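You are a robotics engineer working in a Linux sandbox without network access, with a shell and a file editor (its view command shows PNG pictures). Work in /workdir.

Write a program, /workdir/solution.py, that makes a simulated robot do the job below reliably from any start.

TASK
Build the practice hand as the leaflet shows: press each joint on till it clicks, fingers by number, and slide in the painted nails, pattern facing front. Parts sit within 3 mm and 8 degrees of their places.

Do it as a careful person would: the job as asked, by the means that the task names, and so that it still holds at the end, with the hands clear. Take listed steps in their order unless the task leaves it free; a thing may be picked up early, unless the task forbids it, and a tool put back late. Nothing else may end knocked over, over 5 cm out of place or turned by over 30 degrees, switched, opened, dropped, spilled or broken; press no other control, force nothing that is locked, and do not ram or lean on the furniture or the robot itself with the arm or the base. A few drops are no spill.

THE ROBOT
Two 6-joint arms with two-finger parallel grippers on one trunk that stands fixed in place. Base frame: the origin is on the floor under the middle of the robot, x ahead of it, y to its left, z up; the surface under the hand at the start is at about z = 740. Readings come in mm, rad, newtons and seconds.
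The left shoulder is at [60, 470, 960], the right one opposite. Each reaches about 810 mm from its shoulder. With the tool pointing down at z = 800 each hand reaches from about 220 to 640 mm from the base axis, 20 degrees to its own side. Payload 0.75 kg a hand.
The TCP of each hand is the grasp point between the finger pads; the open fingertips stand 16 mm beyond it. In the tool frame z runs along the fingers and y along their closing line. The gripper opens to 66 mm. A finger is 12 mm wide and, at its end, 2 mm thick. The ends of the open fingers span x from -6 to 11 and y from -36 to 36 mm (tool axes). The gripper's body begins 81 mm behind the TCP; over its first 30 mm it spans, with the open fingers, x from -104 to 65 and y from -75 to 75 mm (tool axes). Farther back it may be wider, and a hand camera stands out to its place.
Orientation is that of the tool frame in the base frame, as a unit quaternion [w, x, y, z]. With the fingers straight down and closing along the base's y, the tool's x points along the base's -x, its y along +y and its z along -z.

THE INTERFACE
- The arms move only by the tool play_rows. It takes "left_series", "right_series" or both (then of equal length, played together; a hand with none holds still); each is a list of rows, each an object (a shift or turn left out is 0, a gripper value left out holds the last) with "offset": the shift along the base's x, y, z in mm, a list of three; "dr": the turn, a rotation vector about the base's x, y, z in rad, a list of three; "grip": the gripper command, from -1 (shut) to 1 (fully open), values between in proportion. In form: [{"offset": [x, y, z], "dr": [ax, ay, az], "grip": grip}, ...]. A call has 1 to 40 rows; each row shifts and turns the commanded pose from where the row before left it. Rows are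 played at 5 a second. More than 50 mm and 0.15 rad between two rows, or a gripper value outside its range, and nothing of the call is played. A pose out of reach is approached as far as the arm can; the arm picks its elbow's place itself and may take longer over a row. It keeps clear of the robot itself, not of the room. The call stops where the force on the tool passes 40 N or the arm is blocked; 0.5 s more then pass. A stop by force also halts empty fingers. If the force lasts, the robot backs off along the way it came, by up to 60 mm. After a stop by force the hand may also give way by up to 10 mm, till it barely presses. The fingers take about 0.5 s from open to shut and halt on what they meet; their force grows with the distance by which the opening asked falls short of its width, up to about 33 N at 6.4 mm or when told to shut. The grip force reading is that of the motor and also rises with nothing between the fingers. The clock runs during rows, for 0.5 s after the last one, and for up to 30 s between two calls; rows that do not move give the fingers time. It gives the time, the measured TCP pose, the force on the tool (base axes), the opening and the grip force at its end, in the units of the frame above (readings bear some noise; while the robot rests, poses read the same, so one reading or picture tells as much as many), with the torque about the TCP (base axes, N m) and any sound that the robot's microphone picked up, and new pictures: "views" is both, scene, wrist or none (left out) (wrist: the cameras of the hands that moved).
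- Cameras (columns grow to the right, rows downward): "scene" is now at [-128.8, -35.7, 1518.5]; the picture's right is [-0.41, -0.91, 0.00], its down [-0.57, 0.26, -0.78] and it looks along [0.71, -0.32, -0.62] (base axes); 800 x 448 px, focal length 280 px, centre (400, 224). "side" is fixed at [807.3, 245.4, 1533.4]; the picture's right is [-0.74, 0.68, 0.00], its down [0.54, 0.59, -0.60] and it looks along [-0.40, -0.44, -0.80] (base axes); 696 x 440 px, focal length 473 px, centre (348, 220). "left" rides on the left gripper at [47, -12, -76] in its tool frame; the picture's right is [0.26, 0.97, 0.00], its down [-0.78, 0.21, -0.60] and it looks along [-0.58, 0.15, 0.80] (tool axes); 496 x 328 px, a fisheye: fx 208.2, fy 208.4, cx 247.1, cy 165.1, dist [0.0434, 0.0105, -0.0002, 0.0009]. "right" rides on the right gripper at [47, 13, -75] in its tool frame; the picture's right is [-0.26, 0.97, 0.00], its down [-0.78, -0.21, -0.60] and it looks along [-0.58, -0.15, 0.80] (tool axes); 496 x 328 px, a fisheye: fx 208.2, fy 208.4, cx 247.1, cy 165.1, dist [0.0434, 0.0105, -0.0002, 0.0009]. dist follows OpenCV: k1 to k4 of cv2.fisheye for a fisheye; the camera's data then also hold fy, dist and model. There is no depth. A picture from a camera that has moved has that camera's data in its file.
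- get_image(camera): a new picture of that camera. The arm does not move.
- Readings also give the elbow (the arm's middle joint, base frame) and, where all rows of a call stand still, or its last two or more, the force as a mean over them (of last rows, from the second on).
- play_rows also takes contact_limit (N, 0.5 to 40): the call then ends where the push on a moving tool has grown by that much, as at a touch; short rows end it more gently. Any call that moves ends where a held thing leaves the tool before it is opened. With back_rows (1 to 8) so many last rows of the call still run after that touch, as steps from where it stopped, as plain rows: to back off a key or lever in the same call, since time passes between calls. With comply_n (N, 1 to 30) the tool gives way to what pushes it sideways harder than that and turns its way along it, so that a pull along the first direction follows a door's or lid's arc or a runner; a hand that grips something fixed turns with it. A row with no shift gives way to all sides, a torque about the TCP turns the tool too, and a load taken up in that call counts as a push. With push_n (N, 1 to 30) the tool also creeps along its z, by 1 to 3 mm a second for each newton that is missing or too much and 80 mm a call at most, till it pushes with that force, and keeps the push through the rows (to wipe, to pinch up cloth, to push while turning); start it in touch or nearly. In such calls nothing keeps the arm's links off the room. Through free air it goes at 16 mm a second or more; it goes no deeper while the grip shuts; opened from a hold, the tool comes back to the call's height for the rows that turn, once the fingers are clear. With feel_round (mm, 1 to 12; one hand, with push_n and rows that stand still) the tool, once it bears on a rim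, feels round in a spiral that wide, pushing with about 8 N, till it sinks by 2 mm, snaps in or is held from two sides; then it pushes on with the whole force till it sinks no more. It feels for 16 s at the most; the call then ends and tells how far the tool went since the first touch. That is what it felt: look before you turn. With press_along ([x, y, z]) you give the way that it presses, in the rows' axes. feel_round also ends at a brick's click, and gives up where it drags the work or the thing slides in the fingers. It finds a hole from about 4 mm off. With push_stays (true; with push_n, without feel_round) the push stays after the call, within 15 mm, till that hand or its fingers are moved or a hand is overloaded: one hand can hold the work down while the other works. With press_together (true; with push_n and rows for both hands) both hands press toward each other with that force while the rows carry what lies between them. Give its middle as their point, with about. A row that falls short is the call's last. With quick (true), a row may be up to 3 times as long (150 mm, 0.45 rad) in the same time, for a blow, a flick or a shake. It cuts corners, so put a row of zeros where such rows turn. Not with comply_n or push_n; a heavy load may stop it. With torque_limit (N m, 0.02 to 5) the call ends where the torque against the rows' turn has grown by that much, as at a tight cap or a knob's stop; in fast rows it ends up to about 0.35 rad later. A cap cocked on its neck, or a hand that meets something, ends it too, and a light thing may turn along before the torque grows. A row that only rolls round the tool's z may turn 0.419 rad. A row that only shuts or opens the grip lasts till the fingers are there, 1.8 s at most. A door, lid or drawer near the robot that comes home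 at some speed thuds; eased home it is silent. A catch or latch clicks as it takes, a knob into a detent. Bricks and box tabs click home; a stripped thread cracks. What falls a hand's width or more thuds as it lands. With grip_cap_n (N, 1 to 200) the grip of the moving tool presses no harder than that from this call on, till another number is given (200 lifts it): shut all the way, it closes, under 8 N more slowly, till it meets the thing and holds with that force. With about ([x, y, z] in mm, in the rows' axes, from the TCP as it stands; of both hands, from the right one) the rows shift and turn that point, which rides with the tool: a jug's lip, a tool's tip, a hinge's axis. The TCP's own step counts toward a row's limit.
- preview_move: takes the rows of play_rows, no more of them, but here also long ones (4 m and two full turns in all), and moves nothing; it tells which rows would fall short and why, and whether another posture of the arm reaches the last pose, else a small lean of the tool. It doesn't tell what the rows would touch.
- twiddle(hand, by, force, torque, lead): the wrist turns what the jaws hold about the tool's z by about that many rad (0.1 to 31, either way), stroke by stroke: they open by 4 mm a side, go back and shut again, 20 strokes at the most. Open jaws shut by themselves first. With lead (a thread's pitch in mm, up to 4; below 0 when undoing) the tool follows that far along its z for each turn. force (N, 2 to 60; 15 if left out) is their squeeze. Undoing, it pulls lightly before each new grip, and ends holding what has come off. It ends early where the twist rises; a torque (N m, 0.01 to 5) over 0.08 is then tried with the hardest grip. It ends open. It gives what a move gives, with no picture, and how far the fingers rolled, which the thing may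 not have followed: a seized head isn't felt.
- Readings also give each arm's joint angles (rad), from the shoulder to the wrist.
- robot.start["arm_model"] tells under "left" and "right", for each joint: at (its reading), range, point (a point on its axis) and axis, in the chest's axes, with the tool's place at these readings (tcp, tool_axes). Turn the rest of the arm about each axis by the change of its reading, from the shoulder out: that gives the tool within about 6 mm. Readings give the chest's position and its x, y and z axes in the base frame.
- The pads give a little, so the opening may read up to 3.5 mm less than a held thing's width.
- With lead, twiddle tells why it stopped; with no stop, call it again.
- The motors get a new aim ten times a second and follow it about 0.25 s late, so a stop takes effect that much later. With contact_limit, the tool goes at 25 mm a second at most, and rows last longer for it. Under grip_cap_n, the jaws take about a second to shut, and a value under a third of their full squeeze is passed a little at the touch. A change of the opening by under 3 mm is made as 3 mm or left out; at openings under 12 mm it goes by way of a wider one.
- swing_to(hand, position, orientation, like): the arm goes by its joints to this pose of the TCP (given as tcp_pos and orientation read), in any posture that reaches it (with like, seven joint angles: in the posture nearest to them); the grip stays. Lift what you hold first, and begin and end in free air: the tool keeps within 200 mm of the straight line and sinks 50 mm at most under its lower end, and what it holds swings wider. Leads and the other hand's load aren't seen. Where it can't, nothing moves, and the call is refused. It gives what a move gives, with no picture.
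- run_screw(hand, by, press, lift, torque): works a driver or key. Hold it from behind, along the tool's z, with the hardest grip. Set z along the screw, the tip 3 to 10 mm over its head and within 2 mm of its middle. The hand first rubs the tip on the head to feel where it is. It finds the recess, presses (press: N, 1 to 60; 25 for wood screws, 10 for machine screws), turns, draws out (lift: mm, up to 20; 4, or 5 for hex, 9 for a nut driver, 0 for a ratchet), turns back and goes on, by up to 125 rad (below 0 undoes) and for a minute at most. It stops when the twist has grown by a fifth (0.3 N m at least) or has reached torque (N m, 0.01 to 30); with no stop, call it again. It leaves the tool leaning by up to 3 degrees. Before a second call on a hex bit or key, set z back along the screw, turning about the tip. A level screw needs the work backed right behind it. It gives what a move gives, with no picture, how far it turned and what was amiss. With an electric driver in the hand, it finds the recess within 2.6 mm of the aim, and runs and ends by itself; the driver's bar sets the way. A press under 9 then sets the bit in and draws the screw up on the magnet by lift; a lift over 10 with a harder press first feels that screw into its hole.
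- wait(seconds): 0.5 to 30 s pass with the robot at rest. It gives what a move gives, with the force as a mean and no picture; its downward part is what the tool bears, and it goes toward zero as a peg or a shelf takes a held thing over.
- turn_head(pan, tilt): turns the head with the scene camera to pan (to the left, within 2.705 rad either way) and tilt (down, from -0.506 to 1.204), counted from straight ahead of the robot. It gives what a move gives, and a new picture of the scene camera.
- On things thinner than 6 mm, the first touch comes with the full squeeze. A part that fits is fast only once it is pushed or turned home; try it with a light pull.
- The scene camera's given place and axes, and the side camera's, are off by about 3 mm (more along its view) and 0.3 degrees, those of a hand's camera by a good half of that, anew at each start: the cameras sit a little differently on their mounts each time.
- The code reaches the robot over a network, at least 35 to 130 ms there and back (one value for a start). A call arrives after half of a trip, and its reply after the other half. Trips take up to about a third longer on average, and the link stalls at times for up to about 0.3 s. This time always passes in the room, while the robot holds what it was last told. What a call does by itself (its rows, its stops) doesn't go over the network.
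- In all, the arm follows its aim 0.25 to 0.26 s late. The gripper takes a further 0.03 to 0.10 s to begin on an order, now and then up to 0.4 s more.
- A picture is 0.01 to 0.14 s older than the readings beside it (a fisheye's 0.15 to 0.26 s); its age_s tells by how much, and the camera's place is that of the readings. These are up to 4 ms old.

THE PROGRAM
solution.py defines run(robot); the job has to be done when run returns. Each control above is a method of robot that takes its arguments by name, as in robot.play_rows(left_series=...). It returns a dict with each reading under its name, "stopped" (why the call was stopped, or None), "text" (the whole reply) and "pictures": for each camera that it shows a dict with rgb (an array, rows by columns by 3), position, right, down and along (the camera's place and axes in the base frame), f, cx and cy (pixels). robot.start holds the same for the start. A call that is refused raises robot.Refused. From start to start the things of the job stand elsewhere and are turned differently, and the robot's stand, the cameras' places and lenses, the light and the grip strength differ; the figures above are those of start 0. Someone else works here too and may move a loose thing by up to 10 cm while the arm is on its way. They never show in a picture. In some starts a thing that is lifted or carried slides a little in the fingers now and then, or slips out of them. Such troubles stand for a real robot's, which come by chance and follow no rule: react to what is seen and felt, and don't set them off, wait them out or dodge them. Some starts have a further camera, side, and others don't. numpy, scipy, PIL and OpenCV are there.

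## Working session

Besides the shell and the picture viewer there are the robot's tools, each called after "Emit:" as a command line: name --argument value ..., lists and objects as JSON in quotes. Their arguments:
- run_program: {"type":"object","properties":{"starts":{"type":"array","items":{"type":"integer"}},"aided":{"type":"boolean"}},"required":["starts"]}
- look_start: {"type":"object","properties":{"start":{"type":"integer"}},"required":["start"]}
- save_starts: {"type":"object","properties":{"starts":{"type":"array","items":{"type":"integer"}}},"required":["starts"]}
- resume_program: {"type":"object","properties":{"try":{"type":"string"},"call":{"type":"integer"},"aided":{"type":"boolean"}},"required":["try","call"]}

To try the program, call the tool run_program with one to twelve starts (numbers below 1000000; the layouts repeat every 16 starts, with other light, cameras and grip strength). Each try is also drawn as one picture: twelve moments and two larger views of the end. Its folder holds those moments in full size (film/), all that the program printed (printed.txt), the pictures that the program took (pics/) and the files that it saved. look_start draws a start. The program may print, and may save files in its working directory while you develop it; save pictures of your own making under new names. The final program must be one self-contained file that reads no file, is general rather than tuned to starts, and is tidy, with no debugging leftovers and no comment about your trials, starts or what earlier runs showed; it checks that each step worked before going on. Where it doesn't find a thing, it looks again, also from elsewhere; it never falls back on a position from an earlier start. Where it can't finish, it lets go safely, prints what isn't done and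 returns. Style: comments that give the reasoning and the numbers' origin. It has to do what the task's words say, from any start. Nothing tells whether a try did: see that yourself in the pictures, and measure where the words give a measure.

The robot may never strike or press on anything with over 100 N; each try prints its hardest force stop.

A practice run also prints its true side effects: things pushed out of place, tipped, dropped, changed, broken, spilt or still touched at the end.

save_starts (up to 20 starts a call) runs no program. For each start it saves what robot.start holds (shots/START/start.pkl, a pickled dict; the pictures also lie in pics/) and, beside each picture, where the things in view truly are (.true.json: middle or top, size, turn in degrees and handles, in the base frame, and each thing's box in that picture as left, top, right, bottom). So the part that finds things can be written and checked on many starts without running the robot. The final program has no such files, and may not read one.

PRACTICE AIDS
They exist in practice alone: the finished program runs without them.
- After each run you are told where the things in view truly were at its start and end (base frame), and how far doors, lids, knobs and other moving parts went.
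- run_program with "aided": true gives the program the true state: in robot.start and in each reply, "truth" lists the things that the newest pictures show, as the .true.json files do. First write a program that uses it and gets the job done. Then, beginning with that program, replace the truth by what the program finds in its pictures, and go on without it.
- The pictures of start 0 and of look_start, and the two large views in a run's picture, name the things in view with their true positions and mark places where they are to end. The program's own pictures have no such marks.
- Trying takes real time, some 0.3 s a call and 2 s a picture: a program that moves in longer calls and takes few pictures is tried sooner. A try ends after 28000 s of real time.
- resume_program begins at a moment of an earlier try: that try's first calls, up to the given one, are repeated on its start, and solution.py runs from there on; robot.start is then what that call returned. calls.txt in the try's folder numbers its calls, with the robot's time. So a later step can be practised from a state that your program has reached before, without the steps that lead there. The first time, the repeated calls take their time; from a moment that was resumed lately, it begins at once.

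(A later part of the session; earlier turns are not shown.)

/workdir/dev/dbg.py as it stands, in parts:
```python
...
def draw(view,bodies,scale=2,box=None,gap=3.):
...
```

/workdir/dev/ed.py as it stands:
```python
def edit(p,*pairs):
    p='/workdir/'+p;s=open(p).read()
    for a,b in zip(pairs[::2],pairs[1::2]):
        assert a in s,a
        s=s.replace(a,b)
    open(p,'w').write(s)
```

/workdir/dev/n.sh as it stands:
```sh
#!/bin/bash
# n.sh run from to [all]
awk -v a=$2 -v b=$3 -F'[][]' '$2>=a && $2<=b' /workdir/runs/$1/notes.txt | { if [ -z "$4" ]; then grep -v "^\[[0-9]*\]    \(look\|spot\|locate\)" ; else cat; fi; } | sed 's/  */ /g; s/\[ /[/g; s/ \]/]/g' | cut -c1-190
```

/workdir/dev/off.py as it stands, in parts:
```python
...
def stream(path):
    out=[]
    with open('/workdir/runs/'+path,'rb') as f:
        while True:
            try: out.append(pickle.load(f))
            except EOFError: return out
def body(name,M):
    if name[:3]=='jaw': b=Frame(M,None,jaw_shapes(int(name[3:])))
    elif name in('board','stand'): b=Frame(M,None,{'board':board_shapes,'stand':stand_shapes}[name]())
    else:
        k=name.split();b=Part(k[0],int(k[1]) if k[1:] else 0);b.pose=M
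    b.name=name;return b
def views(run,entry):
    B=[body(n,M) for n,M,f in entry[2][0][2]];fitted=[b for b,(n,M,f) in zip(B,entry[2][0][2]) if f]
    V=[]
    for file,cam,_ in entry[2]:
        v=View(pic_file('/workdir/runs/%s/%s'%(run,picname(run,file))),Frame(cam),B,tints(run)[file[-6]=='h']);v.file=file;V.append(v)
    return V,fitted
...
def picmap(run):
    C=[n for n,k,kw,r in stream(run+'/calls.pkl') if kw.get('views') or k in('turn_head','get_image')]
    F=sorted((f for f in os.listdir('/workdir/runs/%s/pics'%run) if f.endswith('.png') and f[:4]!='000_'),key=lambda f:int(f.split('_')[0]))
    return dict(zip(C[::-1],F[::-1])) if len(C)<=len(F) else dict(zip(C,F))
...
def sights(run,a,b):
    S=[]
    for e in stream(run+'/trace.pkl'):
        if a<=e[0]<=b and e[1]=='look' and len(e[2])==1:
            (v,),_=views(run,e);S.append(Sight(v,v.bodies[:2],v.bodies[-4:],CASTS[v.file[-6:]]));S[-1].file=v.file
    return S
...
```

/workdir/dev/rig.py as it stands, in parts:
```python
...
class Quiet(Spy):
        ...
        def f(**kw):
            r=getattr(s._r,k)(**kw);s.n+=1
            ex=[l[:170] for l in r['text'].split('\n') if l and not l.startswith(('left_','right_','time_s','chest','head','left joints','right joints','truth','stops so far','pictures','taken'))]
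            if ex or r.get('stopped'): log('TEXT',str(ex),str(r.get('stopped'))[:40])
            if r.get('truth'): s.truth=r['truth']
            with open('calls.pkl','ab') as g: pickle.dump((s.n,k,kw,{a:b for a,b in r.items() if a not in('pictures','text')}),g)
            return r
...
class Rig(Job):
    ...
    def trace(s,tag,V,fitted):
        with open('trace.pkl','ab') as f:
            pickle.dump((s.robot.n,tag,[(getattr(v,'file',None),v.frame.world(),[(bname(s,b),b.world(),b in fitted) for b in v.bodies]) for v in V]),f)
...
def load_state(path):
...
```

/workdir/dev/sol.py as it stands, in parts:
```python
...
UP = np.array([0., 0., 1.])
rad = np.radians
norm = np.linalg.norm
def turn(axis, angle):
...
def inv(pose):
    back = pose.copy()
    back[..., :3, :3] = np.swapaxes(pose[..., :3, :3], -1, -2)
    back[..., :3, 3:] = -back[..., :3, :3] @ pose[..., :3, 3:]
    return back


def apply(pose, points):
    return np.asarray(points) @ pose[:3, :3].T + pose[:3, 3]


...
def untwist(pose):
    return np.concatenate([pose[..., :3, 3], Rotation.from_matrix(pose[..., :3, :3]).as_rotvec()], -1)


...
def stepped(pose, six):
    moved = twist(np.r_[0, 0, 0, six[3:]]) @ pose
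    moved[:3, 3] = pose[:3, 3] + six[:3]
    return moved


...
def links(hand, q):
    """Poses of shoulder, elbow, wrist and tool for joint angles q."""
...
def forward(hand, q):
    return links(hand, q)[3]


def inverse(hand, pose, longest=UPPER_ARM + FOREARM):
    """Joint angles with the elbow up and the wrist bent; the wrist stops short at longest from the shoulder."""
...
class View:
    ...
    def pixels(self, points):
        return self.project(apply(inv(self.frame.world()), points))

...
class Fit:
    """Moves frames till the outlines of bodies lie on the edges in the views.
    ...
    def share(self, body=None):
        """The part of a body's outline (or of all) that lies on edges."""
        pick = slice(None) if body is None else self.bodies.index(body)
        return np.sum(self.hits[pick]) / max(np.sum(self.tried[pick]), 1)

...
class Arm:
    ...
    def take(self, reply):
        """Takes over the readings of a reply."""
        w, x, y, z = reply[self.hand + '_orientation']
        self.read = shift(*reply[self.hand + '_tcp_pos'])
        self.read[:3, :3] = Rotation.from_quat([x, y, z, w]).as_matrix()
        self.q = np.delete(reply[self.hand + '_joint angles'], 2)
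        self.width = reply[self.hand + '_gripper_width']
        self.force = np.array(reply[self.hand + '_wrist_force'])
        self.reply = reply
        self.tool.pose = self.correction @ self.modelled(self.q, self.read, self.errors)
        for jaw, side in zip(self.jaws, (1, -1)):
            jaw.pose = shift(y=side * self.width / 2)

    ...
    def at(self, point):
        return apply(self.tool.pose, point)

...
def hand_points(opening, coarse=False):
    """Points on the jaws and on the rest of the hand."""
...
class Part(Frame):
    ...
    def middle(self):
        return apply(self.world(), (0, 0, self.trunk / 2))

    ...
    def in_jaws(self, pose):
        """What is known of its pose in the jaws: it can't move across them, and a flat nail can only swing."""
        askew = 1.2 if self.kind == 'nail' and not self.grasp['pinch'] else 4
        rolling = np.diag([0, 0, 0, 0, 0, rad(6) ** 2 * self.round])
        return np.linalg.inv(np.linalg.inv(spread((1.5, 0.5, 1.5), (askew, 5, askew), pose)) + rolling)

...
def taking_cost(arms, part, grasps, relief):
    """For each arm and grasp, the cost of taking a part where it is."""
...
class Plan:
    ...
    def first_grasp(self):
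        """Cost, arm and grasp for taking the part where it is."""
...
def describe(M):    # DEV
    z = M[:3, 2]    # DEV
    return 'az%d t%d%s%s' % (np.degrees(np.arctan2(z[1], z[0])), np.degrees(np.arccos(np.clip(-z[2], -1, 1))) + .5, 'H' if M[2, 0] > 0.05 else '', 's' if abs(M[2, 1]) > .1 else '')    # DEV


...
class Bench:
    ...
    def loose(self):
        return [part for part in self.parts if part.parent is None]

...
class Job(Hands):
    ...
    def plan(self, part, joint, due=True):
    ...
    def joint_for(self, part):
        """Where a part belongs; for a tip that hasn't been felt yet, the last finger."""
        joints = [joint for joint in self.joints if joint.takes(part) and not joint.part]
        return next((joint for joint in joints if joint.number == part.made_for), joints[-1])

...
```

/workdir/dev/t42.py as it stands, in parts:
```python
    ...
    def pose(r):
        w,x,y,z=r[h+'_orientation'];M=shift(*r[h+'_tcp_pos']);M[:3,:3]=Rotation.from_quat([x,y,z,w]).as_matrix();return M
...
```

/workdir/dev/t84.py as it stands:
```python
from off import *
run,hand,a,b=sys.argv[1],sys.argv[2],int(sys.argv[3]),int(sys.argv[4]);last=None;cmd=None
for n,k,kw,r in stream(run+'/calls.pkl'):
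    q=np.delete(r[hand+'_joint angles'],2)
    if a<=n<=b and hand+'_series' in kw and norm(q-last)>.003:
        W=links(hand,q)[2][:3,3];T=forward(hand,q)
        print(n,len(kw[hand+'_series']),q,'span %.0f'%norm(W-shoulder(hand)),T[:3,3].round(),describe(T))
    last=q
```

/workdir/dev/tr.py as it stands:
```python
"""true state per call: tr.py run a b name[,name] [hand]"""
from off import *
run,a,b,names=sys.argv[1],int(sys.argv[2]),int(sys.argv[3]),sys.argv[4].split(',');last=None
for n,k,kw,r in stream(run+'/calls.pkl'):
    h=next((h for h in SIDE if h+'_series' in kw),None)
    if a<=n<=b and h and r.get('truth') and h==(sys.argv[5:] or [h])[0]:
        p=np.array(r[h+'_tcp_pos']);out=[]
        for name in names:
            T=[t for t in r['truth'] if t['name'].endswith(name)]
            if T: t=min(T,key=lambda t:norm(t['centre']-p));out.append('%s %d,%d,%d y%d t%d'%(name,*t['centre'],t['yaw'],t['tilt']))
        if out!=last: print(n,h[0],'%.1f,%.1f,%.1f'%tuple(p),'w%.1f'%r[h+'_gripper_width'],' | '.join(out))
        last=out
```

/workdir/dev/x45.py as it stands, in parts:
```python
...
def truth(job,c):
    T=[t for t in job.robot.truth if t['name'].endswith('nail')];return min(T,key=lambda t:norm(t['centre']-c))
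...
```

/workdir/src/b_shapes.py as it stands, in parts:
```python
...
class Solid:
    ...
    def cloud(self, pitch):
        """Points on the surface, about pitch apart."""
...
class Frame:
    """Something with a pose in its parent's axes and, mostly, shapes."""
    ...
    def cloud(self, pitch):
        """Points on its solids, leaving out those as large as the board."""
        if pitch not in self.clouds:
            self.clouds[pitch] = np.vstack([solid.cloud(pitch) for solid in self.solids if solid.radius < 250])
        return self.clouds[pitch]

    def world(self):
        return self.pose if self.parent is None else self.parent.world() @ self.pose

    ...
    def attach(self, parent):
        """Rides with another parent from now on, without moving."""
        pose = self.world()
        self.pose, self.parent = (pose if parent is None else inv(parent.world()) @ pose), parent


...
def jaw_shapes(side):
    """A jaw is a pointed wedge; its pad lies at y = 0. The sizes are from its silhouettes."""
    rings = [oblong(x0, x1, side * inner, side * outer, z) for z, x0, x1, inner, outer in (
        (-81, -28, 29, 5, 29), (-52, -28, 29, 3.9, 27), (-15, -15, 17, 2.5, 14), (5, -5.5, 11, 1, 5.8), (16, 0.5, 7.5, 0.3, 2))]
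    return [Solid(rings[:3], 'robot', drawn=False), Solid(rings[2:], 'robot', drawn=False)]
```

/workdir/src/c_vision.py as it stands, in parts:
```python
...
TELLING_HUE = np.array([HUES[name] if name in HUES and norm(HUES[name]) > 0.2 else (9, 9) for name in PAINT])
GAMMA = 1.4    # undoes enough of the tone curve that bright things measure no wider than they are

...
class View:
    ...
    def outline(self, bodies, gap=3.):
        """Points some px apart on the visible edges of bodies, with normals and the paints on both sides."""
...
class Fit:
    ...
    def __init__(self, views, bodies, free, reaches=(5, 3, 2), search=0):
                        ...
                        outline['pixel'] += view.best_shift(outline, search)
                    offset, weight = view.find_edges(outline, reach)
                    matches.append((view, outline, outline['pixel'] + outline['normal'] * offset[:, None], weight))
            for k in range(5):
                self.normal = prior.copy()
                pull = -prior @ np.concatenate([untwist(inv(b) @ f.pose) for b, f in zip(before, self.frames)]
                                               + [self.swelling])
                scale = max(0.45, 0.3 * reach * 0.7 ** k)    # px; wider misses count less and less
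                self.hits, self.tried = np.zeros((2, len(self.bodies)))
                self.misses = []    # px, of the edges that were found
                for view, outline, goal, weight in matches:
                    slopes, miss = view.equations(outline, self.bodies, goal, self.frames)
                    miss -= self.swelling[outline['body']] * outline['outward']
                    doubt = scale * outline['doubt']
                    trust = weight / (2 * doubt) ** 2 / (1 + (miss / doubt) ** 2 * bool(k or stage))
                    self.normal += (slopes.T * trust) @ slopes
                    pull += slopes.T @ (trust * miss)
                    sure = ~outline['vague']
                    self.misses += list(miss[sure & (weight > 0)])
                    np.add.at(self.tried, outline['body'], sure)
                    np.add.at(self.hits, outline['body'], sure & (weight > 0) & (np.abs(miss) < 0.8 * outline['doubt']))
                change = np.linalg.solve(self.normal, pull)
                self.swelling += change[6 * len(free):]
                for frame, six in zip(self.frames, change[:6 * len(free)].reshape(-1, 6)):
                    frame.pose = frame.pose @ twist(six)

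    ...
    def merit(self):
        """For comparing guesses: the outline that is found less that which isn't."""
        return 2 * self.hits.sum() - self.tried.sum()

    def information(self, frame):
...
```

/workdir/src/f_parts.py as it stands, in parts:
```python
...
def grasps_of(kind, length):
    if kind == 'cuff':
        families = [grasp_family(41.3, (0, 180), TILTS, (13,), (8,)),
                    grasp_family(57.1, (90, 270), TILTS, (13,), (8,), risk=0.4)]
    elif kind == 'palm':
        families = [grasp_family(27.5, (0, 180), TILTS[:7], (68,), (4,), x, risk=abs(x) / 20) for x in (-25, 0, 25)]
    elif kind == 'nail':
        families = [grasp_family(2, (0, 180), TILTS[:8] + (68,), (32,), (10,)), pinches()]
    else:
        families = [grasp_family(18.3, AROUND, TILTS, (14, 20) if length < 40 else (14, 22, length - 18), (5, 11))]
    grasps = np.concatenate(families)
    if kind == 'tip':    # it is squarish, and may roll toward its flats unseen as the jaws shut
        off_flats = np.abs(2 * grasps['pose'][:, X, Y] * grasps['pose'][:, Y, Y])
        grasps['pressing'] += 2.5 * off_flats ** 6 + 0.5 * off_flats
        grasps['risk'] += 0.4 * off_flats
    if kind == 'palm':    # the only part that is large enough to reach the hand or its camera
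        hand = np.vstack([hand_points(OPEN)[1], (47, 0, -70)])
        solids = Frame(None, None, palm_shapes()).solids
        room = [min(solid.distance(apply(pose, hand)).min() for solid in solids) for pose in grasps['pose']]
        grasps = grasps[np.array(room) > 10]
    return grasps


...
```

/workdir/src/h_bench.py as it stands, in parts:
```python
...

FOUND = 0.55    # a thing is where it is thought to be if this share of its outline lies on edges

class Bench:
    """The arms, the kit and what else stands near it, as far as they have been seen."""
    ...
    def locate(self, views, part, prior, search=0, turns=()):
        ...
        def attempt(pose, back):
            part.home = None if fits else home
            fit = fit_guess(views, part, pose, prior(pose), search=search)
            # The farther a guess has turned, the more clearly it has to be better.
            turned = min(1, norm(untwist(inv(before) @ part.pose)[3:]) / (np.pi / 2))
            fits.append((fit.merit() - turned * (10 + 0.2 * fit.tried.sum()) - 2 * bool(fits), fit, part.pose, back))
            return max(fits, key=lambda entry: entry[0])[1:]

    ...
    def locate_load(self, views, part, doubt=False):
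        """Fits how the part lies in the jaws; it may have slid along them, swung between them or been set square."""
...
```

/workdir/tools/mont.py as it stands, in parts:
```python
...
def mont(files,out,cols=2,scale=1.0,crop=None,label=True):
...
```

View /workdir/v/a.png

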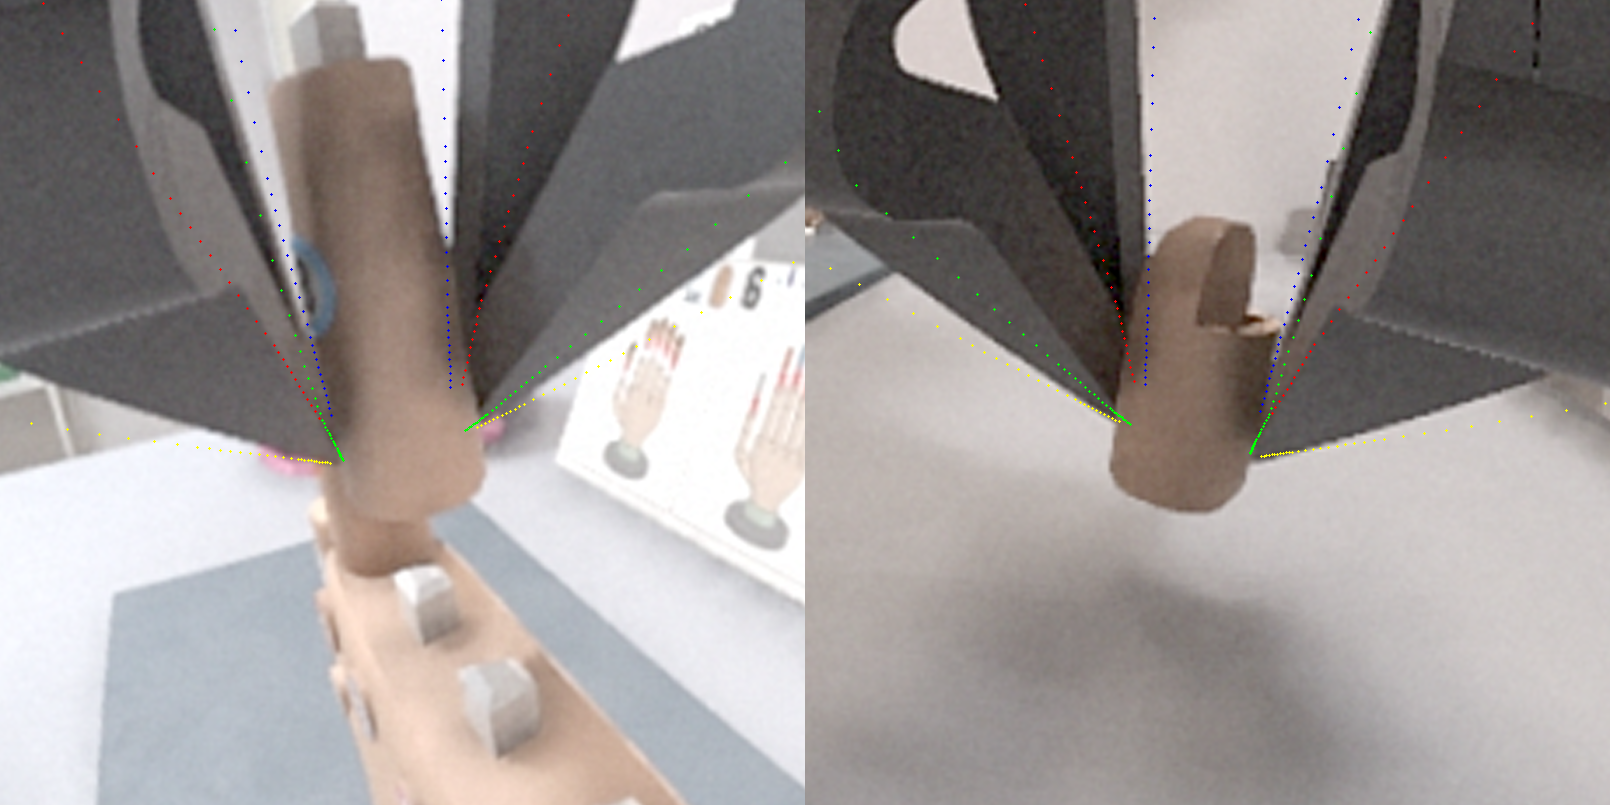

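```bash
cd /workdir; python - <<'E'
import sys; sys.path.insert(0,'dev')
from ed import edit
edit('src/b_shapes.py', """(-81, -28, 29, 5, 29), (-52, -28, 29, 3.9, 27), (-15, -15, 17, 2.5, 14), (5, -5.5, 11, 1, 5.8), (16, 0.5, 7.5, 0.3, 2))]""",
"""(-81, -28, 29, 5.7, 29), (-52, -28, 29, 4.6, 27), (-15, -15, 17, 3.1, 14), (5, -5.5, 11, 1.2, 5.8),
        (16, 0.5, 7.5, 0.3, 2))]""")
E
python dev/build.py; cd dev; cat > held.py <<'E'
"""recorded two-camera looks at upright held parts, with the true yaw"""
from off import *
def holds(run,kind,step=1):
    C=stream(run+'/calls.pkl');truth={n:r['truth'] for n,k,kw,r in C if r.get('truth')};W={n:r for n,k,kw,r in C};last=-99;k=0
    for e in stream(run+'/trace.pkl'):
        if e[1]=='look' and len(e[2])==2:
            hand='right' if 'left' in e[2][0][0] else 'left'
            if not 10<W[e[0]][hand+'_gripper_width']<22: continue
            B=e[2][1][2];J=[M_ for n,M_,f in B if n[:3]=='jaw'][0]
            i,name,M=min([(i,n,M) for i,(n,M,f) in enumerate(B) if f],key=lambda x:norm(x[2][:3,3]+15*UP-apply(J,(3,-8,8))))
            if not name.startswith(kind): continue
            c=apply(M,(0,0,body(name,M).length/2))
            T=truth.get(e[0],[])+truth.get(e[0]-1,[]);t=min(T,key=lambda t:norm(t['centre']-c),default=None)
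            if t is None or norm(t['centre']-c)>8 or t['tilt']>6: continue
            k=0 if e[0]>last+25 else k+1;last=e[0]
            if k not in (0,2): continue
            V,F=views(run,e);B=V[0].bodies
            # the jaws of the trace are in the order of the last view
            b=B[[n for n,M_,f in e[2][0][2]].index(name) if name!='tip' else min(range(len(B)),key=lambda j:norm(B[j].pose-M))]
            est=np.degrees(np.arctan2(M[1,0],M[0,0]));b.pose=M@turn(Z,rad((t['yaw']-est+180)%360-180))
            b.attach(Frame(J));b.grasp=b.grasps[:1].copy()
            yield e[0],k,hand,J,V,b
def roll(p0,b): return np.degrees(untwist(inv(p0)@b.pose)[5])
E
cat > t95.py <<'E'
from held import *
kind=sys.argv[1];E=[]
for run in sys.argv[2:]:
    line=run+':'
    for n,k,hand,J,V,b in holds(run,kind):
        p0=b.pose;out=[]
        for d in (0,-12,12):
            b.pose=b.home=p0@turn(Z,rad(d))
            Fit(V,[b],{b:b.in_jaws(b.pose)},(6,4,3,2));f=Fit(V,[b],{b:b.in_jaws(b.pose)},(3,2));out.append(roll(p0,b))
        E.append(out+[f.tried.sum(),100*f.share()]);line+=' %d%s(%d %d %d)'%(n,hand[0],*np.round(out))
    if '-v' in os.environ.get('O',''): print(line)
E=np.array(E);print(kind,len(E),'mean',E.mean(0),'rms',np.sqrt((E[:,:3]**2).mean(0)),'>5',(abs(E[:,:3])>5).mean(0))
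E
R="045_start23 045_start24 050_start21 050_start22 051_start16 051_start18"; (O=-v python t95.py tip $R > /tmp/a.txt & O=-v python t95.py finger $R > /tmp/b.txt; wait); cat /tmp/a.txt /tmp/b.txt
```

```text
045_start23: 532l(0 -3 2) 593l(0 -2 1) 610l(0 -2 1)
045_start24: 554l(-1 -2 0) 628l(-1 -2 1) 647l(0 -2 1) 696r(0 0 0) 736l(1 -1 3) 748l(1 -1 3) 845r(-1 -13 0) 856r(1 -15 2) 911r(1 -12 2) 922r(1 -12 2)
050_start21: 506l(0 -2 1) 586l(2 0 11) 604l(0 -1 11) 758r(1 -15 2) 804r(1 -12 2) 817r(-1 -12 0) 908r(1 0 8) 914r(1 -1 7) 982r(0 -10 1) 992r(2 -12 5)
050_start22: 436l(0 -8 13) 517l(1 0 15) 535l(0 -4 13) 709r(0 -17 1) 737r(1 -13 1) 756r(0 -15 1) 847r(1 -14 3) 861r(0 -13 2) 894r(1 -12 3) 905r(-1 -12 1) 957r(0 -13 1)
051_start16: 448l(0 -2 1) 546r(-1 -13 1) 706r(-1 -14 0) 712r(0 -15 1) 750r(0 -15 2) 786r(0 -13 1)
051_start18: 718l(0 -1 18) 736l(1 0 15) 767l(0 -2 18) 823l(1 -1 18) 865l(0 -6 1) 888l(0 -8 1) 1019r(0 -1 1) 1095r(-1 -3 0) 1107r(0 -1 1) 1250l(0 -1 2) 1262l(0 -2 9)
tip 51 mean [  0.18  -6.87   4.16 100.14  89.83] rms [0.73 9.04 6.74] >5 [0.   0.49 0.24]
045_start23: 207l(0 -1 1) 217l(0 -1 1) 393r(-2 -2 -1) 402r(-1 -2 -1) 434r(0 -1 2) 474r(1 1 2)
045_start24: 305l(0 -1 1) 314l(1 0 2) 352r(0 -1 0) 362r(0 -1 0) 393r(0 -1 0) 404r(0 -1 0) 440r(-1 -4 0) 480r(2 1 3)
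050_start21: 209l(0 -1 1) 215l(1 0 2) 263r(-1 -1 0) 272r(-1 -1 0) 304r(0 -1 0) 314r(-1 -1 0) 369r(-1 -2 0) 379r(0 0 1) 407r(0 0 1) 435r(1 0 2) 445r(1 1 2) 653l(-1 -11 12)
050_start22: 201l(0 -1 2) 217l(-1 -3 2) 254r(-1 -2 1) 290r(-1 -1 0) 300r(1 0 1) 333r(2 -6 3) 372r(1 0 2) 378r(1 0 2)
051_start16: 209l(1 0 2) 251r(1 -2 3) 260r(-1 -3 1) 293r(0 0 1) 329r(1 -7 4) 339r(-1 -3 2) 370r(0 -1 1)
051_start18: 236l(0 0 1) 279r(-1 -1 0) 289r(0 -1 1) 324r(1 0 1) 334r(1 0 1) 411r(-1 -2 0) 421r(-1 -1 0) 448r(-1 -2 -1) 457r(-1 -1 0) 540r(-1 -1 0) 549r(-1 -1 0) 604r(1 0 1) 643r(1 0 2)
finger 54 mean [ -0.01  -1.31   1.18 108.2   86.48] rms [0.88 2.38 2.19] >5 [0.   0.06 0.02]
```

```bash
cd /workdir/dev; cat > t96.py <<'E'
from held import *
I=[]
for spec in sys.argv[1:]:
    run,m,d=spec.split(':')
    for n,k,hand,J,V,b in holds(run,'tip'):
        if n==int(m):
            p0=b.pose
            for d_ in (0,int(d)):
                b.pose=b.home=p0@turn(Z,rad(d_))
                Fit(V,[b],{b:b.in_jaws(b.pose)},(6,4,3,2));f=Fit(V,[b],{b:b.in_jaws(b.pose)},(3,2));print(n,roll(p0,b),f.hits,f.tried)
                v=V[1];u=v.pixels(apply(b.world(),[(0,0,20)]))[0];z=48;I.append(draw(v,[b],4,(u[0]-z,u[1]-z,u[0]+z,u[1]+z),2.))
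mont(I,'/workdir/v/a.png',4)
E
python t96.py 051_start16:546:-12 051_start18:718:12 050_start22:709:-12 045_start24:845:-12
```

```text
546 -0.5793356959906052 [92.] [108.]
546 -13.417545440135337 [81.] [90.]
718 0.11357587307154834 [71.] [79.]
718 17.54858495065038 [77.] [84.]
709 0.3348011297833612 [100.] [114.]
709 -16.662686044989414 [96.] [115.]
845 -0.5720462944009451 [96.] [104.]
845 -12.815138349315681 [94.] [103.]
```

View /workdir/v/a.png

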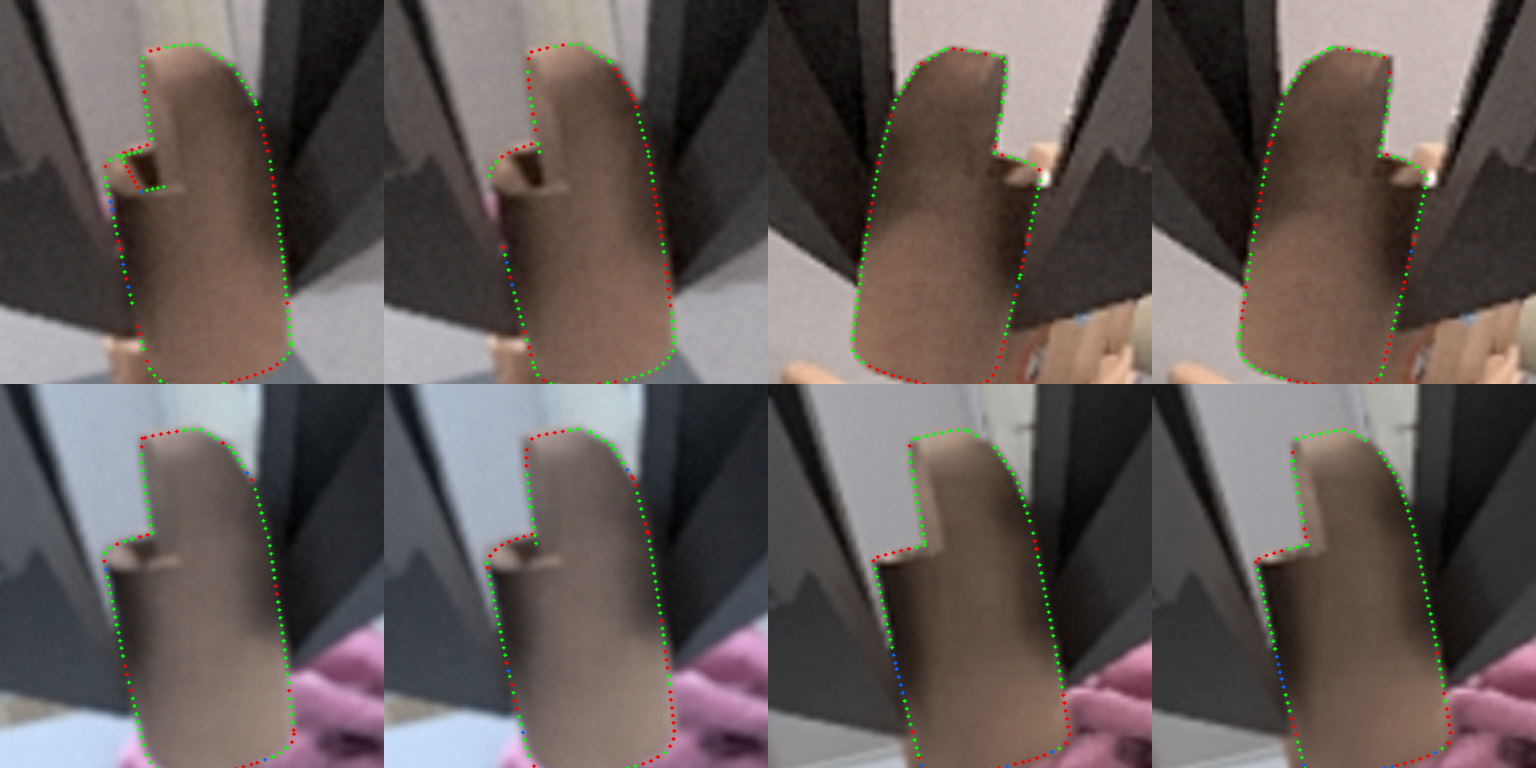

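```bash
cd /workdir; python - <<'E'
import sys; sys.path.insert(0,'dev')
from ed import edit
edit('src/f_parts.py', "2.5 * off_flats ** 6 + 0.5 * off_flats", "3 * off_flats")
edit('src/c_vision.py', """                self.hits, self.tried = np.zeros((2, len(self.bodies)))
""", """                self.hits, self.tried = np.zeros((2, len(self.bodies)))
                self.marks = 0      # points of marks that were found, less those that weren't
""", """                    np.add.at(self.hits, outline['body'], sure & (weight > 0) & (np.abs(miss) < 0.8 * outline['doubt']))
""", """                    hit = sure & (weight > 0) & (np.abs(miss) < 0.8 * outline['doubt'])
                    np.add.at(self.hits, outline['body'], hit)
                    self.marks += (2 * hit - 1)[sure & (outline['outward'] == 0)].sum()
""", """        \"\"\"For comparing guesses: the outline that is found less that which isn't.\"\"\"
        return 2 * self.hits.sum() - self.tried.sum()
""", """        \"\"\"For comparing guesses: the outline that is found less that which isn't; marks tell the most.\"\"\"
        return 2 * self.hits.sum() - self.tried.sum() + MARKW * self.marks
""", "GAMMA = 1.4 ", "MARKW = 1\nGAMMA = 1.4 ")
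edit('src/h_bench.py', "turned = min(1, norm(untwist(inv(before) @ part.pose)[3:]) / (np.pi / 2))", "turned = min(1, norm(untwist(inv(before) @ part.pose)[3:]) / FULLT)", "FOUND = 0.55 ", "FULLT = np.pi / 2\nFOUND = 0.55 ")
E
python dev/build.py; cd dev; cat > t97.py <<'E'
from held import *
kind=sys.argv[1];B=Bench.__new__(Bench);H=[h for run in sys.argv[2:] for h in holds(run,kind) if h[1]==0]
import itertools
cache={}
real=sol.fit_guess
def cached(views,part,pose,prior,reaches=(6,4,3,2),search=0):
    key=(id(part),len(views),pose.tobytes(),part.home is None,search)
    if key not in cache: f=real(views,part,pose,prior,reaches,search);cache[key]=f,part.pose
    f,part.pose=cache[key];return f
sol.fit_guess=cached
P0={id(h[5]):h[5].pose for h in H}
for w,ft in ((0,np.pi/2),(1,np.pi/2),(2,np.pi/2),(1,.5),(2,.5)):
    sol.MARKW,sol.FULLT=w,ft
    for nv in (1,2):
        E=[]
        for n,k,hand,J,V,b in H:
            p0=P0[id(b)];out=[]
            for d in (0,-25,25,180):
                b.pose=b.home=p0@turn(Z,rad(d));B.locate_load(V[-nv:],b,True);out.append(roll(p0,b))
            E.append(out)
        print(kind,w,round(ft,1),nv,len(E),(abs(np.array(E))>6).sum(0),flush=True)
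E
R="045_start23 045_start24 050_start21 050_start22 051_start16 051_start18"; (timeout 550 python t97.py tip $R > /tmp/a.txt & timeout 550 python t97.py finger $R > /tmp/b.txt; wait); cat /tmp/a.txt /tmp/b.txt
```

```text
tip 0 1.6 1 33 [ 1 15  8  4]
tip 0 1.6 2 33 [ 2 13  5  3]
tip 1 1.6 1 33 [ 1 13  8  2]
tip 1 1.6 2 33 [ 2 15  5  2]
tip 2 1.6 1 33 [ 2 13  8  3]
tip 2 1.6 2 33 [ 2 13  5  2]
tip 1 0.5 1 33 [ 0 19  8  2]
tip 1 0.5 2 33 [ 1 19  8  2]
tip 2 0.5 1 33 [ 0 17  9  2]
tip 2 0.5 2 33 [ 1 17  9  2]
finger 0 1.6 1 34 [ 1  1  1 34]
finger 0 1.6 2 34 [ 0  4  2 32]
finger 1 1.6 1 34 [ 1  1  1 19]
finger 1 1.6 2 34 [ 0  3  1 19]
finger 2 1.6 1 34 [ 1  1  1 11]
finger 2 1.6 2 34 [ 0  3  1 13]
finger 1 0.5 1 34 [ 1  4  1 13]
finger 1 0.5 2 34 [ 0  6  3 17]
finger 2 0.5 1 34 [1 4 1 8]
finger 2 0.5 2 34 [ 0  5  1 11]
```

```bash
cd /workdir; python - <<'E'
import sys; sys.path.insert(0,'dev')
from ed import edit
edit('src/c_vision.py', "MARKW * self.marks", "2 * self.marks", "MARKW = 1\n", "")
edit('src/h_bench.py', """            # The farther a guess has turned, the more clearly it has to be better.
            turned = min(1, norm(untwist(inv(before) @ part.pose)[3:]) / FULLT)""", """            # The farther a guess has turned, the more clearly it has to be better; a held part seldom turns at all.
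            turned = min(1, norm(untwist(inv(before) @ part.pose)[3:]) / (np.pi / 2 if home is None else 0.5))""", "FULLT = np.pi / 2\n", "")
E
python dev/build.py; cd dev; cat > t98.py <<'E'
from held import *
kind=sys.argv[1];B=Bench.__new__(Bench);sol.Bench.located=lambda s,v,p,fits,fit,b:setattr(s,'m',[int(f[0]) for f in fits])
for run in sys.argv[2:]:
  for n,k,hand,J,V,b in holds(run,kind):
    p0=b.pose
    for nv in (1,2):
        b.pose=b.home=p0;B.locate_load(V[-nv:],b,True)
        if abs(roll(p0,b))>4: print(run,n,nv,b.name,round(roll(p0,b)),B.m,flush=True)
E
R="045_start23 045_start24 050_start21 050_start22 051_start16 051_start18"; (timeout 550 python t98.py tip $R > /tmp/a.txt & timeout 550 python t98.py finger $R > /tmp/b.txt; wait); cat /tmp/a.txt /tmp/b.txt; ./n.sh 051_start18 582 588 all | cut -c1-250; python t84.py 051_start18 left 535 590;  python t84.py 051_start18 right 580 590
```

```text
050_start21 908 2 tip 8 [65, -4, -32, -21, -6, 2, 7, 27, 66, -18, -24, -45, 64]
050_start21 992 1 tip 6 [53, -14, -22, -18, -7, 2, -3, 17, 69, -12, 5, -41, 22]
050_start21 992 2 tip 6 [90, -2, -30, -35, -17, 24, 19, 67, 111, -27, 30, -47, 67]
050_start21 653 1 finger 1 171 [-44, 23, 10, -82, -78, -103, -46, -66, -18, -15, -22, -20, -43]
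[582] on finger 3 [-1. 0. 0.6 -0.9 0.2 -18.1] click
[585] look l board 59/80 stand 8/8 palm 137/167 finger2 54/60 finger1 45/53 finger3 35/40 [-0.3 0. -0.3 0.1 0.1 -0.2] stand [-3.4 -1. -0.6]
[585] ===== finger 4 t=1201
[585] finger 4 [479.8 -202.9 771.8] right 0.7 az89 t45 [1.1 -0. 20.]
[586] TEXT ['stopped in row 7 (left hand): the force on the tool passed its limit at 40 N (the readings are from after the stop); the commanded pose is now the measured one'] stopped in row 
[586] TROUBLE the left hand was stopped: stopped in row 7 (left hand): the force on the tool passed its limit at 40 N (the readings are from after the stop); the commanded pose is now the me
[588] ===== finger 4 t=1206
[588] finger 4 [479.8 -202.9 771.8] right 0.8 az74 t37 [0.2 -0.1 44.8]
538 19 [ 1.06  0.7   1.29 -1.23  0.72  1.52] span 517 [476. -20. 925.] az-14 t59
586 21 [ 1.02  0.67  1.17 -0.9   0.89  1.07] span 536 [488.   6. 951.] az-6 t51s
589 20 [ 0.04 -0.59  2.14  0.02  1.39  0.04] span 341 [ 281.  458. 1054.] az-6 t12
580 7 [ 0.6   0.67  1.45  1.52  0.44 -1.76] span 491 [540. -37. 904.] az63 t61
581 5 [ 0.6   0.67  1.45  1.52  0.43 -1.76] span 490 [539. -37. 902.] az63 t60
582 10 [ 0.6   0.67  1.45  1.49  0.43 -1.75] span 491 [539. -37. 903.] az63 t60
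583 4 [ 0.6   0.67  1.45  1.49  0.43 -1.75] span 491 [539. -37. 903.] az63 t60
584 7 [ 0.61  0.64  1.43  1.35  0.44 -1.63] span 494 [539. -37. 918.] az63 t59
590 12 [ 0.37  0.53  1.84  0.99  0.6  -1.72] span 413 [ 476. -206.  814.] az74 t36
```

```bash
cd /workdir/dev; cat > t99.py <<'E'
from off import *
run,N_=sys.argv[1],int(sys.argv[2]);C={n:(kw,r) for n,k,kw,r in stream(run+'/calls.pkl')}
kw,r=C[N_];h=next(h for h in SIDE if h+'_series' in kw);q=np.delete(C[N_-1][1][h+'_joint angles'],2);T=forward(h,q)
o='left' if h=='right' else 'right';qo=np.delete(r[o+'_joint angles'],2)
O=np.vstack([apply(forward(o,qo),np.vstack(hand_points(round(r[o+'_gripper_width'])))),apply(links(o,qo)[2],FOREARM_BODY.cloud(10))])
from scipy.spatial import cKDTree
tree=cKDTree(O)
for i,row in enumerate(kw[h+'_series'][:14]):
    T=stepped(T,np.r_[row.get('offset',[0]*3),row.get('dr',[0]*3)]);q=inverse(h,T);P=np.vstack(hand_points(66));d,_=tree.query(apply(T,P))
    print(i+1,T[:3,3].round(),describe(T),q,'other hand %.0f'%d.min(),P[d.argmin()])
print(r[h+'_wrist_force'],r[h+'_tcp_pos'],C[N_-1][1][o+'_tcp_pos'],r[o+'_tcp_pos'],r[o+'_wrist_force'],r['time_s']-C[N_-1][1]['time_s'])
E
python t99.py 051_start18 586; python tr.py 051_start18 584 590 palm,stand
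```

```text
1 [479. -17. 939.] az-14 t60 [ 1.06  0.68  1.29 -1.21  0.73  1.5 ] other hand 3 [-26.14 -52.95 -46.71]
2 [478. -17. 983.] az-14 t60 [ 1.06  0.62  1.24 -1.11  0.77  1.36] other hand 2 [-17.8  -36.96 -36.14]
3 [ 477.  -17. 1026.] az-14 t60 [ 1.06  0.58  1.17 -1.01  0.83  1.21] other hand 1 [ 17.   -40.46 -15.  ]
4 [ 487.    5. 1040.] az-12 t58 [ 1.03  0.54  1.16 -0.94  0.87  1.13] other hand 13 [ 18.71 -48.86 -20.29]
5 [ 501.   45. 1048.] az-7 t56s [ 0.97  0.48  1.22 -0.89  0.9   1.06] other hand 50 [ 23.86 -54.43 -36.14]
6 [ 512.   87. 1054.] az-3 t53s [ 0.91  0.42  1.27 -0.84  0.93  1.  ] other hand 80 [-28. -60. -52.]
7 [ 518.  129. 1060.] az0 t50s [ 0.84  0.35  1.33 -0.78  0.96  0.93] other hand 110 [-40. -75. -81.]
8 [ 519.  173. 1064.] az4 t47s [ 0.78  0.29  1.39 -0.72  0.99  0.86] other hand 146 [-40. -75. -81.]
9 [ 516.  216. 1068.] az8 t44s [ 0.71  0.22  1.45 -0.66  1.02  0.79] other hand 185 [-40. -75. -81.]
10 [ 508.  258. 1071.] az12 t41s [ 0.64  0.14  1.52 -0.6   1.06  0.71] other hand 225 [-40. -75. -81.]
11 [ 495.  300. 1072.] az15 t37s [ 0.57  0.07  1.59 -0.53  1.09  0.63] other hand 265 [-40. -75. -81.]
12 [ 476.  339. 1072.] az19 t33s [ 0.49 -0.01  1.66 -0.47  1.13  0.55] other hand 304 [-40. -75. -81.]
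13 [ 452.  376. 1071.] az22 t29s [ 0.41 -0.1   1.73 -0.39  1.16  0.46] other hand 342 [-40. -75. -81.]
14 [ 423.  408. 1068.] az24 t25s [ 0.33 -0.19  1.81 -0.32  1.2   0.37] other hand 379 [-40. -75. -81.]
[1.5, 2.5, -1.6] [487.8, 6.0, 951.1] [538.7, -37.0, 918.5] [538.3, -30.1, 950.9] [-3.3, -1.5, 0.6] 3.1000000000001364
584 r 538.5,-37.0,918.1 w28.2 palm 545,-30,835 y-91 t0
```

```bash
cd /workdir/dev; cat t70.py; ./n.sh 051_start16 0 45 all | cut -c1-120 | grep -v spot | tail -32; ls ../runs/051_start16/*.pkl | tail -8; python t70.py 051_start16 051_start18
```

```text
from off import *
I=[]
for run in sys.argv[1:]:
    f=sorted(x for x in os.listdir('/workdir/runs/'+run) if x.startswith('s0') and x.endswith('pkl'))[0]
    s=load_state(run+'/'+f)
    r=s.relief().tops[0]
    im=cv2.applyColorMap(np.uint8(np.clip((r-740)*2,0,255)),cv2.COLORMAP_JET)[::-1,::-1,::-1].copy()
    im=cv2.resize(im,None,fx=.7,fy=.7)
    cv2.putText(im,run,(2,12),0,.45,(255,255,255),1);I.append(im)
mont(I,'/workdir/v/a.png',2)
[9] look r board 114/170 stand 27/31 [1.2 0.2 -1.1 0.4 -0.1 0.3] stand [-0.1 -0.1 0.]
[11] look r board 172/303 stand 54/71 [-1.1 -0.9 -0.1 0.1 0.3 0.1] stand [0.5 -0.2 -0.]
[13] look r board 146/150 stand 24/26 [0.7 0.3 0.5 -0. 0.3 -0.] stand [-0.1 0.5 -0.]
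[15] look r board 204/286 stand 36/41 [-0.5 -0.5 -0. -0. -0.2 -0.1] stand [-0.8 0.3 -0.]
[17] look r board 107/159 [0.4 -0.1 -0.3 0.1 0.2 -0.1] stand [-0.8 0.3 -0.]
[19] look r board 125/220 stand 41/57 [1.6 0.4 1.4 -0.1 0.5 0.] stand [0.1 -0.6 0.]
[21] look r board 151/241 stand 69/89 [-0.7 0.3 -0.3 -0.1 0.1 -0.2] stand [-0.3 0.3 -0.]
[24] look l board 83/92 stand 50/69 [5.2 5.2 3.3 -4.5 4.2 3.2] stand [-0.3 0.3 -0.]
[26] look l board 85/136 stand 66/86 [0.4 0.7 -0.5 -0.3 0.2 0.1] stand [-0.6 -0.2 0.]
[28] look l board 61/80 stand 42/53 [-0.7 1.2 0.2 0.2 0.1 -0.] stand [-0.7 0.1 0.]
[30] look l board 98/151 stand 49/63 [0.9 1.4 1.4 -0.3 0.2 -0.1] stand [-0.6 -0.9 0.]
[32] look l board 77/102 stand 67/89 [-1.3 1.4 -0.4 -0.1 -0.3 -0.] stand [-1. -0.2 0.]
[34] look l board 48/53 stand 17/19 [1.2 -1.1 1.2 -0.3 0.3 0.] stand [-0.9 -0.2 0.]
[36] look l board 98/182 stand 77/101 [-0.2 0.5 -0.3 0. -0.1 0.] stand [-0.5 -0.1 0.]
[36] found cuff [505.1 24.5 758.8]
[36] found palm [592.3 70.6 790.2]
[36] found tip [529.5 -242.2 756.5] lying
[36] found tip [529.6 -185.4 757.] lying
[36] found tip [552.2 -346.3 756.7] lying
[36] found tip [662.9 -345.6 751.7] lying
[36] found tip [542.6 -290.9 765.8]
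[36] found finger 2 [479.3 -210.7 769.8]
[36] found finger 1 [472.1 -432.7 748.9] lying
[36] found finger 3 [479.3 -370.9 774.4]
[36] found finger 4 [479.4 -250.8 771.8]
[36] found finger 5 [479.3 -290.9 765.4]
[39] look r board 63/79 [0.9 -0. 0.3 -0.3 -0.3 -0.1] stand [-0.5 -0.1 0.]
[42] look l board 34/35 [0.2 -2.4 1.6 -0.5 -0.4 0.] stand [-0.5 -0.1 0.]
[42] ===== cuff t=126
[42] cuff [505.1 24.5 758.8] right 2.7 az29 t37H [-7.6 -0. 17.3]
[45] look r board 47/47 stand 36/40 [-0.6 0.9 0.1 0. -0.1 -0.] stand [-0.4 -0. 0.]
[45] locate cuff 123/124 [-0. -0.3 -0.2 0.5 -0.2 1.]
../runs/051_start16/s0770.pkl
../runs/051_start16/s0806.pkl
../runs/051_start16/s0808.pkl
../runs/051_start16/s0810.pkl
../runs/051_start16/s0812.pkl
../runs/051_start16/s0814.pkl
../runs/051_start16/s0816.pkl
../runs/051_start16/trace.pkl
```

View /workdir/v/a.png

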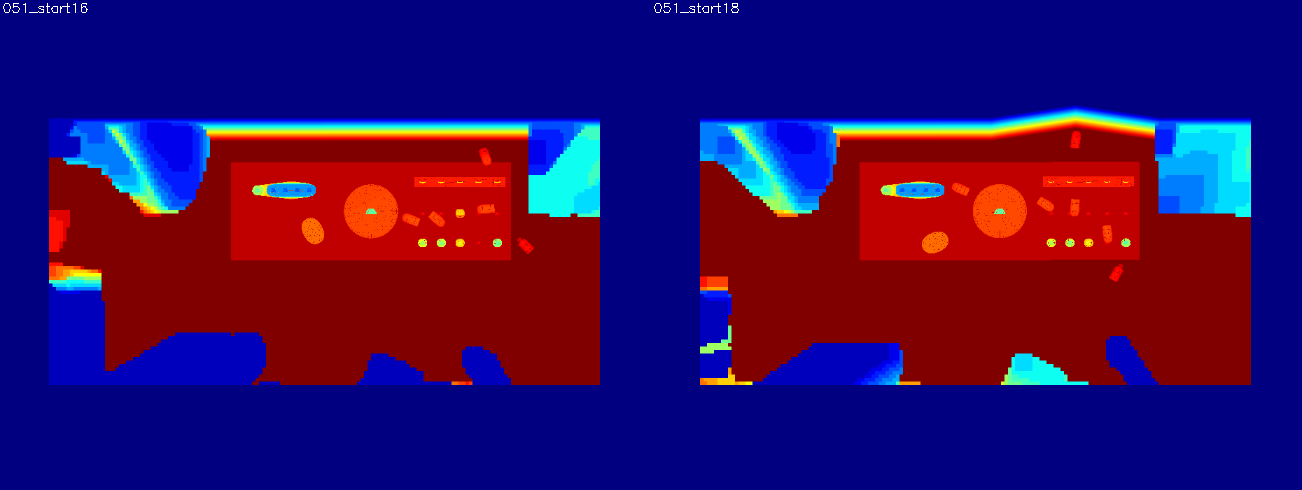

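```bash
cd /workdir/dev; cat > t100.py <<'E'
from off import *
s=load_state(sys.argv[1])
for p in s.loose():
    if p.kind!='nail': continue
    j=s.joint_for(p);plan=s.plan(p,j);G=p.grasps[p.grasps['pinch']==0]
    T=taking_cost(s.arms,p,G,plan.relief);print(p.name,p.middle(),plan.first_grasp()[0])
    for a in (0,1):
        print('  take',a,' '.join('%s=%.1f'%(describe(p.world()@g['pose']),c) for g,c in zip(G,T[a]) if np.isfinite(c)))
        print('  press',a,' '.join('%s=%.1f'%(describe(j.world()@g['pose']),c) for g,c in zip(G,plan.pressing[a]) if np.isfinite(c)))
E
python t100.py 051_start16/s0806.pkl
```

```text
nail 4 [ 609.34 -210.61  769.  ] 0.42145174499802884
  take 0 az90 t15=0.6 az90 t15H=0.5 az90 t30=0.2 az90 t30H=0.2 az90 t37=0.2 az90 t37H=0.2 az90 t45=0.3 az90 t52=3.4
  press 0 az84 t30=0.8 az84 t30H=2.3 az84 t37=0.2 az84 t37H=2.4 az84 t45=0.3 az84 t45H=3.0 az84 t52=0.5 az84 t52H=3.6 az84 t60=0.8 az84 t60H=4.4 az84 t75=1.6 az84 t75H=6.1 az84 t68=1.2 az84 t68H=5.2
  take 1 
  press 1 
nail 3 [ 609.35 -250.61  769.  ] 0.5021385377163015
  take 0 az-77 t0=0.7 az-77 t0=0.8 az-77 t0=0.8 az-77 t0=0.7 az90 t15=0.1 az90 t15H=0.1 az90 t30=0.0 az90 t30H=0.1 az90 t37=0.1 az90 t37H=1.1 az90 t45=0.1 az90 t52=3.3
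  press 0 az85 t30H=4.4 az85 t37=0.9 az85 t37H=2.8 az84 t45=0.4 az84 t45H=3.0 az84 t52=0.5 az84 t52H=3.6 az84 t60=0.8 az84 t60H=4.4 az84 t75=1.6 az84 t75H=6.1 az84 t68=1.2 az84 t68H=5.2
  take 1 
  press 1 
nail 1 [ 609.37 -290.61  769.  ] inf
  take 0 az-77 t0=0.1 az-77 t0=0.2 az-89 t15=1.2 az-77 t0=0.2 az-77 t0=0.1 az90 t15=0.0 az90 t15H=0.3 az90 t30=0.0 az90 t37=0.0 az90 t45=0.4
  press 0 
  take 1 
  press 1 az-89 t59=2.5 az-89 t59H=5.8 az-89 t74=2.1 az-89 t74H=6.6 az-89 t67=2.0 az-89 t67H=5.9
nail 5 [ 609.38 -330.61  769.  ] 5.066060502684597
  take 0 az-77 t0=0.0 az-77 t0=0.0 az-89 t15=0.3 az-89 t15H=0.4 az-77 t0=0.0 az-77 t0=0.0 az90 t15=0.0 az90 t15H=1.0
  press 0 az83 t15H=4.1 az83 t30=0.2 az83 t30H=1.9 az83 t37=0.1 az83 t37H=2.3 az83 t45=0.3 az83 t45H=3.0 az83 t52=0.5 az83 t52H=3.6 az83 t60=0.8 az83 t60H=4.4 az83 t75=1.6 az83 t75H=6.1 az83 t68=1.2 az83 t68H=5.2
  take 1 
  press 1 
nail 2 [ 609.4  -370.61  769.  ] 8.454701575629834
  take 0 az-77 t0=0.0 az-77 t0=0.0 az-89 t15=0.1 az-89 t15H=0.1 az-89 t30=0.7 az-89 t30H=0.8 az-89 t37=1.5 az-77 t0=0.0 az-77 t0=0.0 az90 t15=3.0 az90 t15H=3.0
  press 0 az84 t37=1.8 az84 t37H=3.4 az84 t45=0.5 az84 t45H=3.4 az84 t52=0.8 az84 t52H=9.6 az84 t60=3.8
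  take 1 
  press 1 
```

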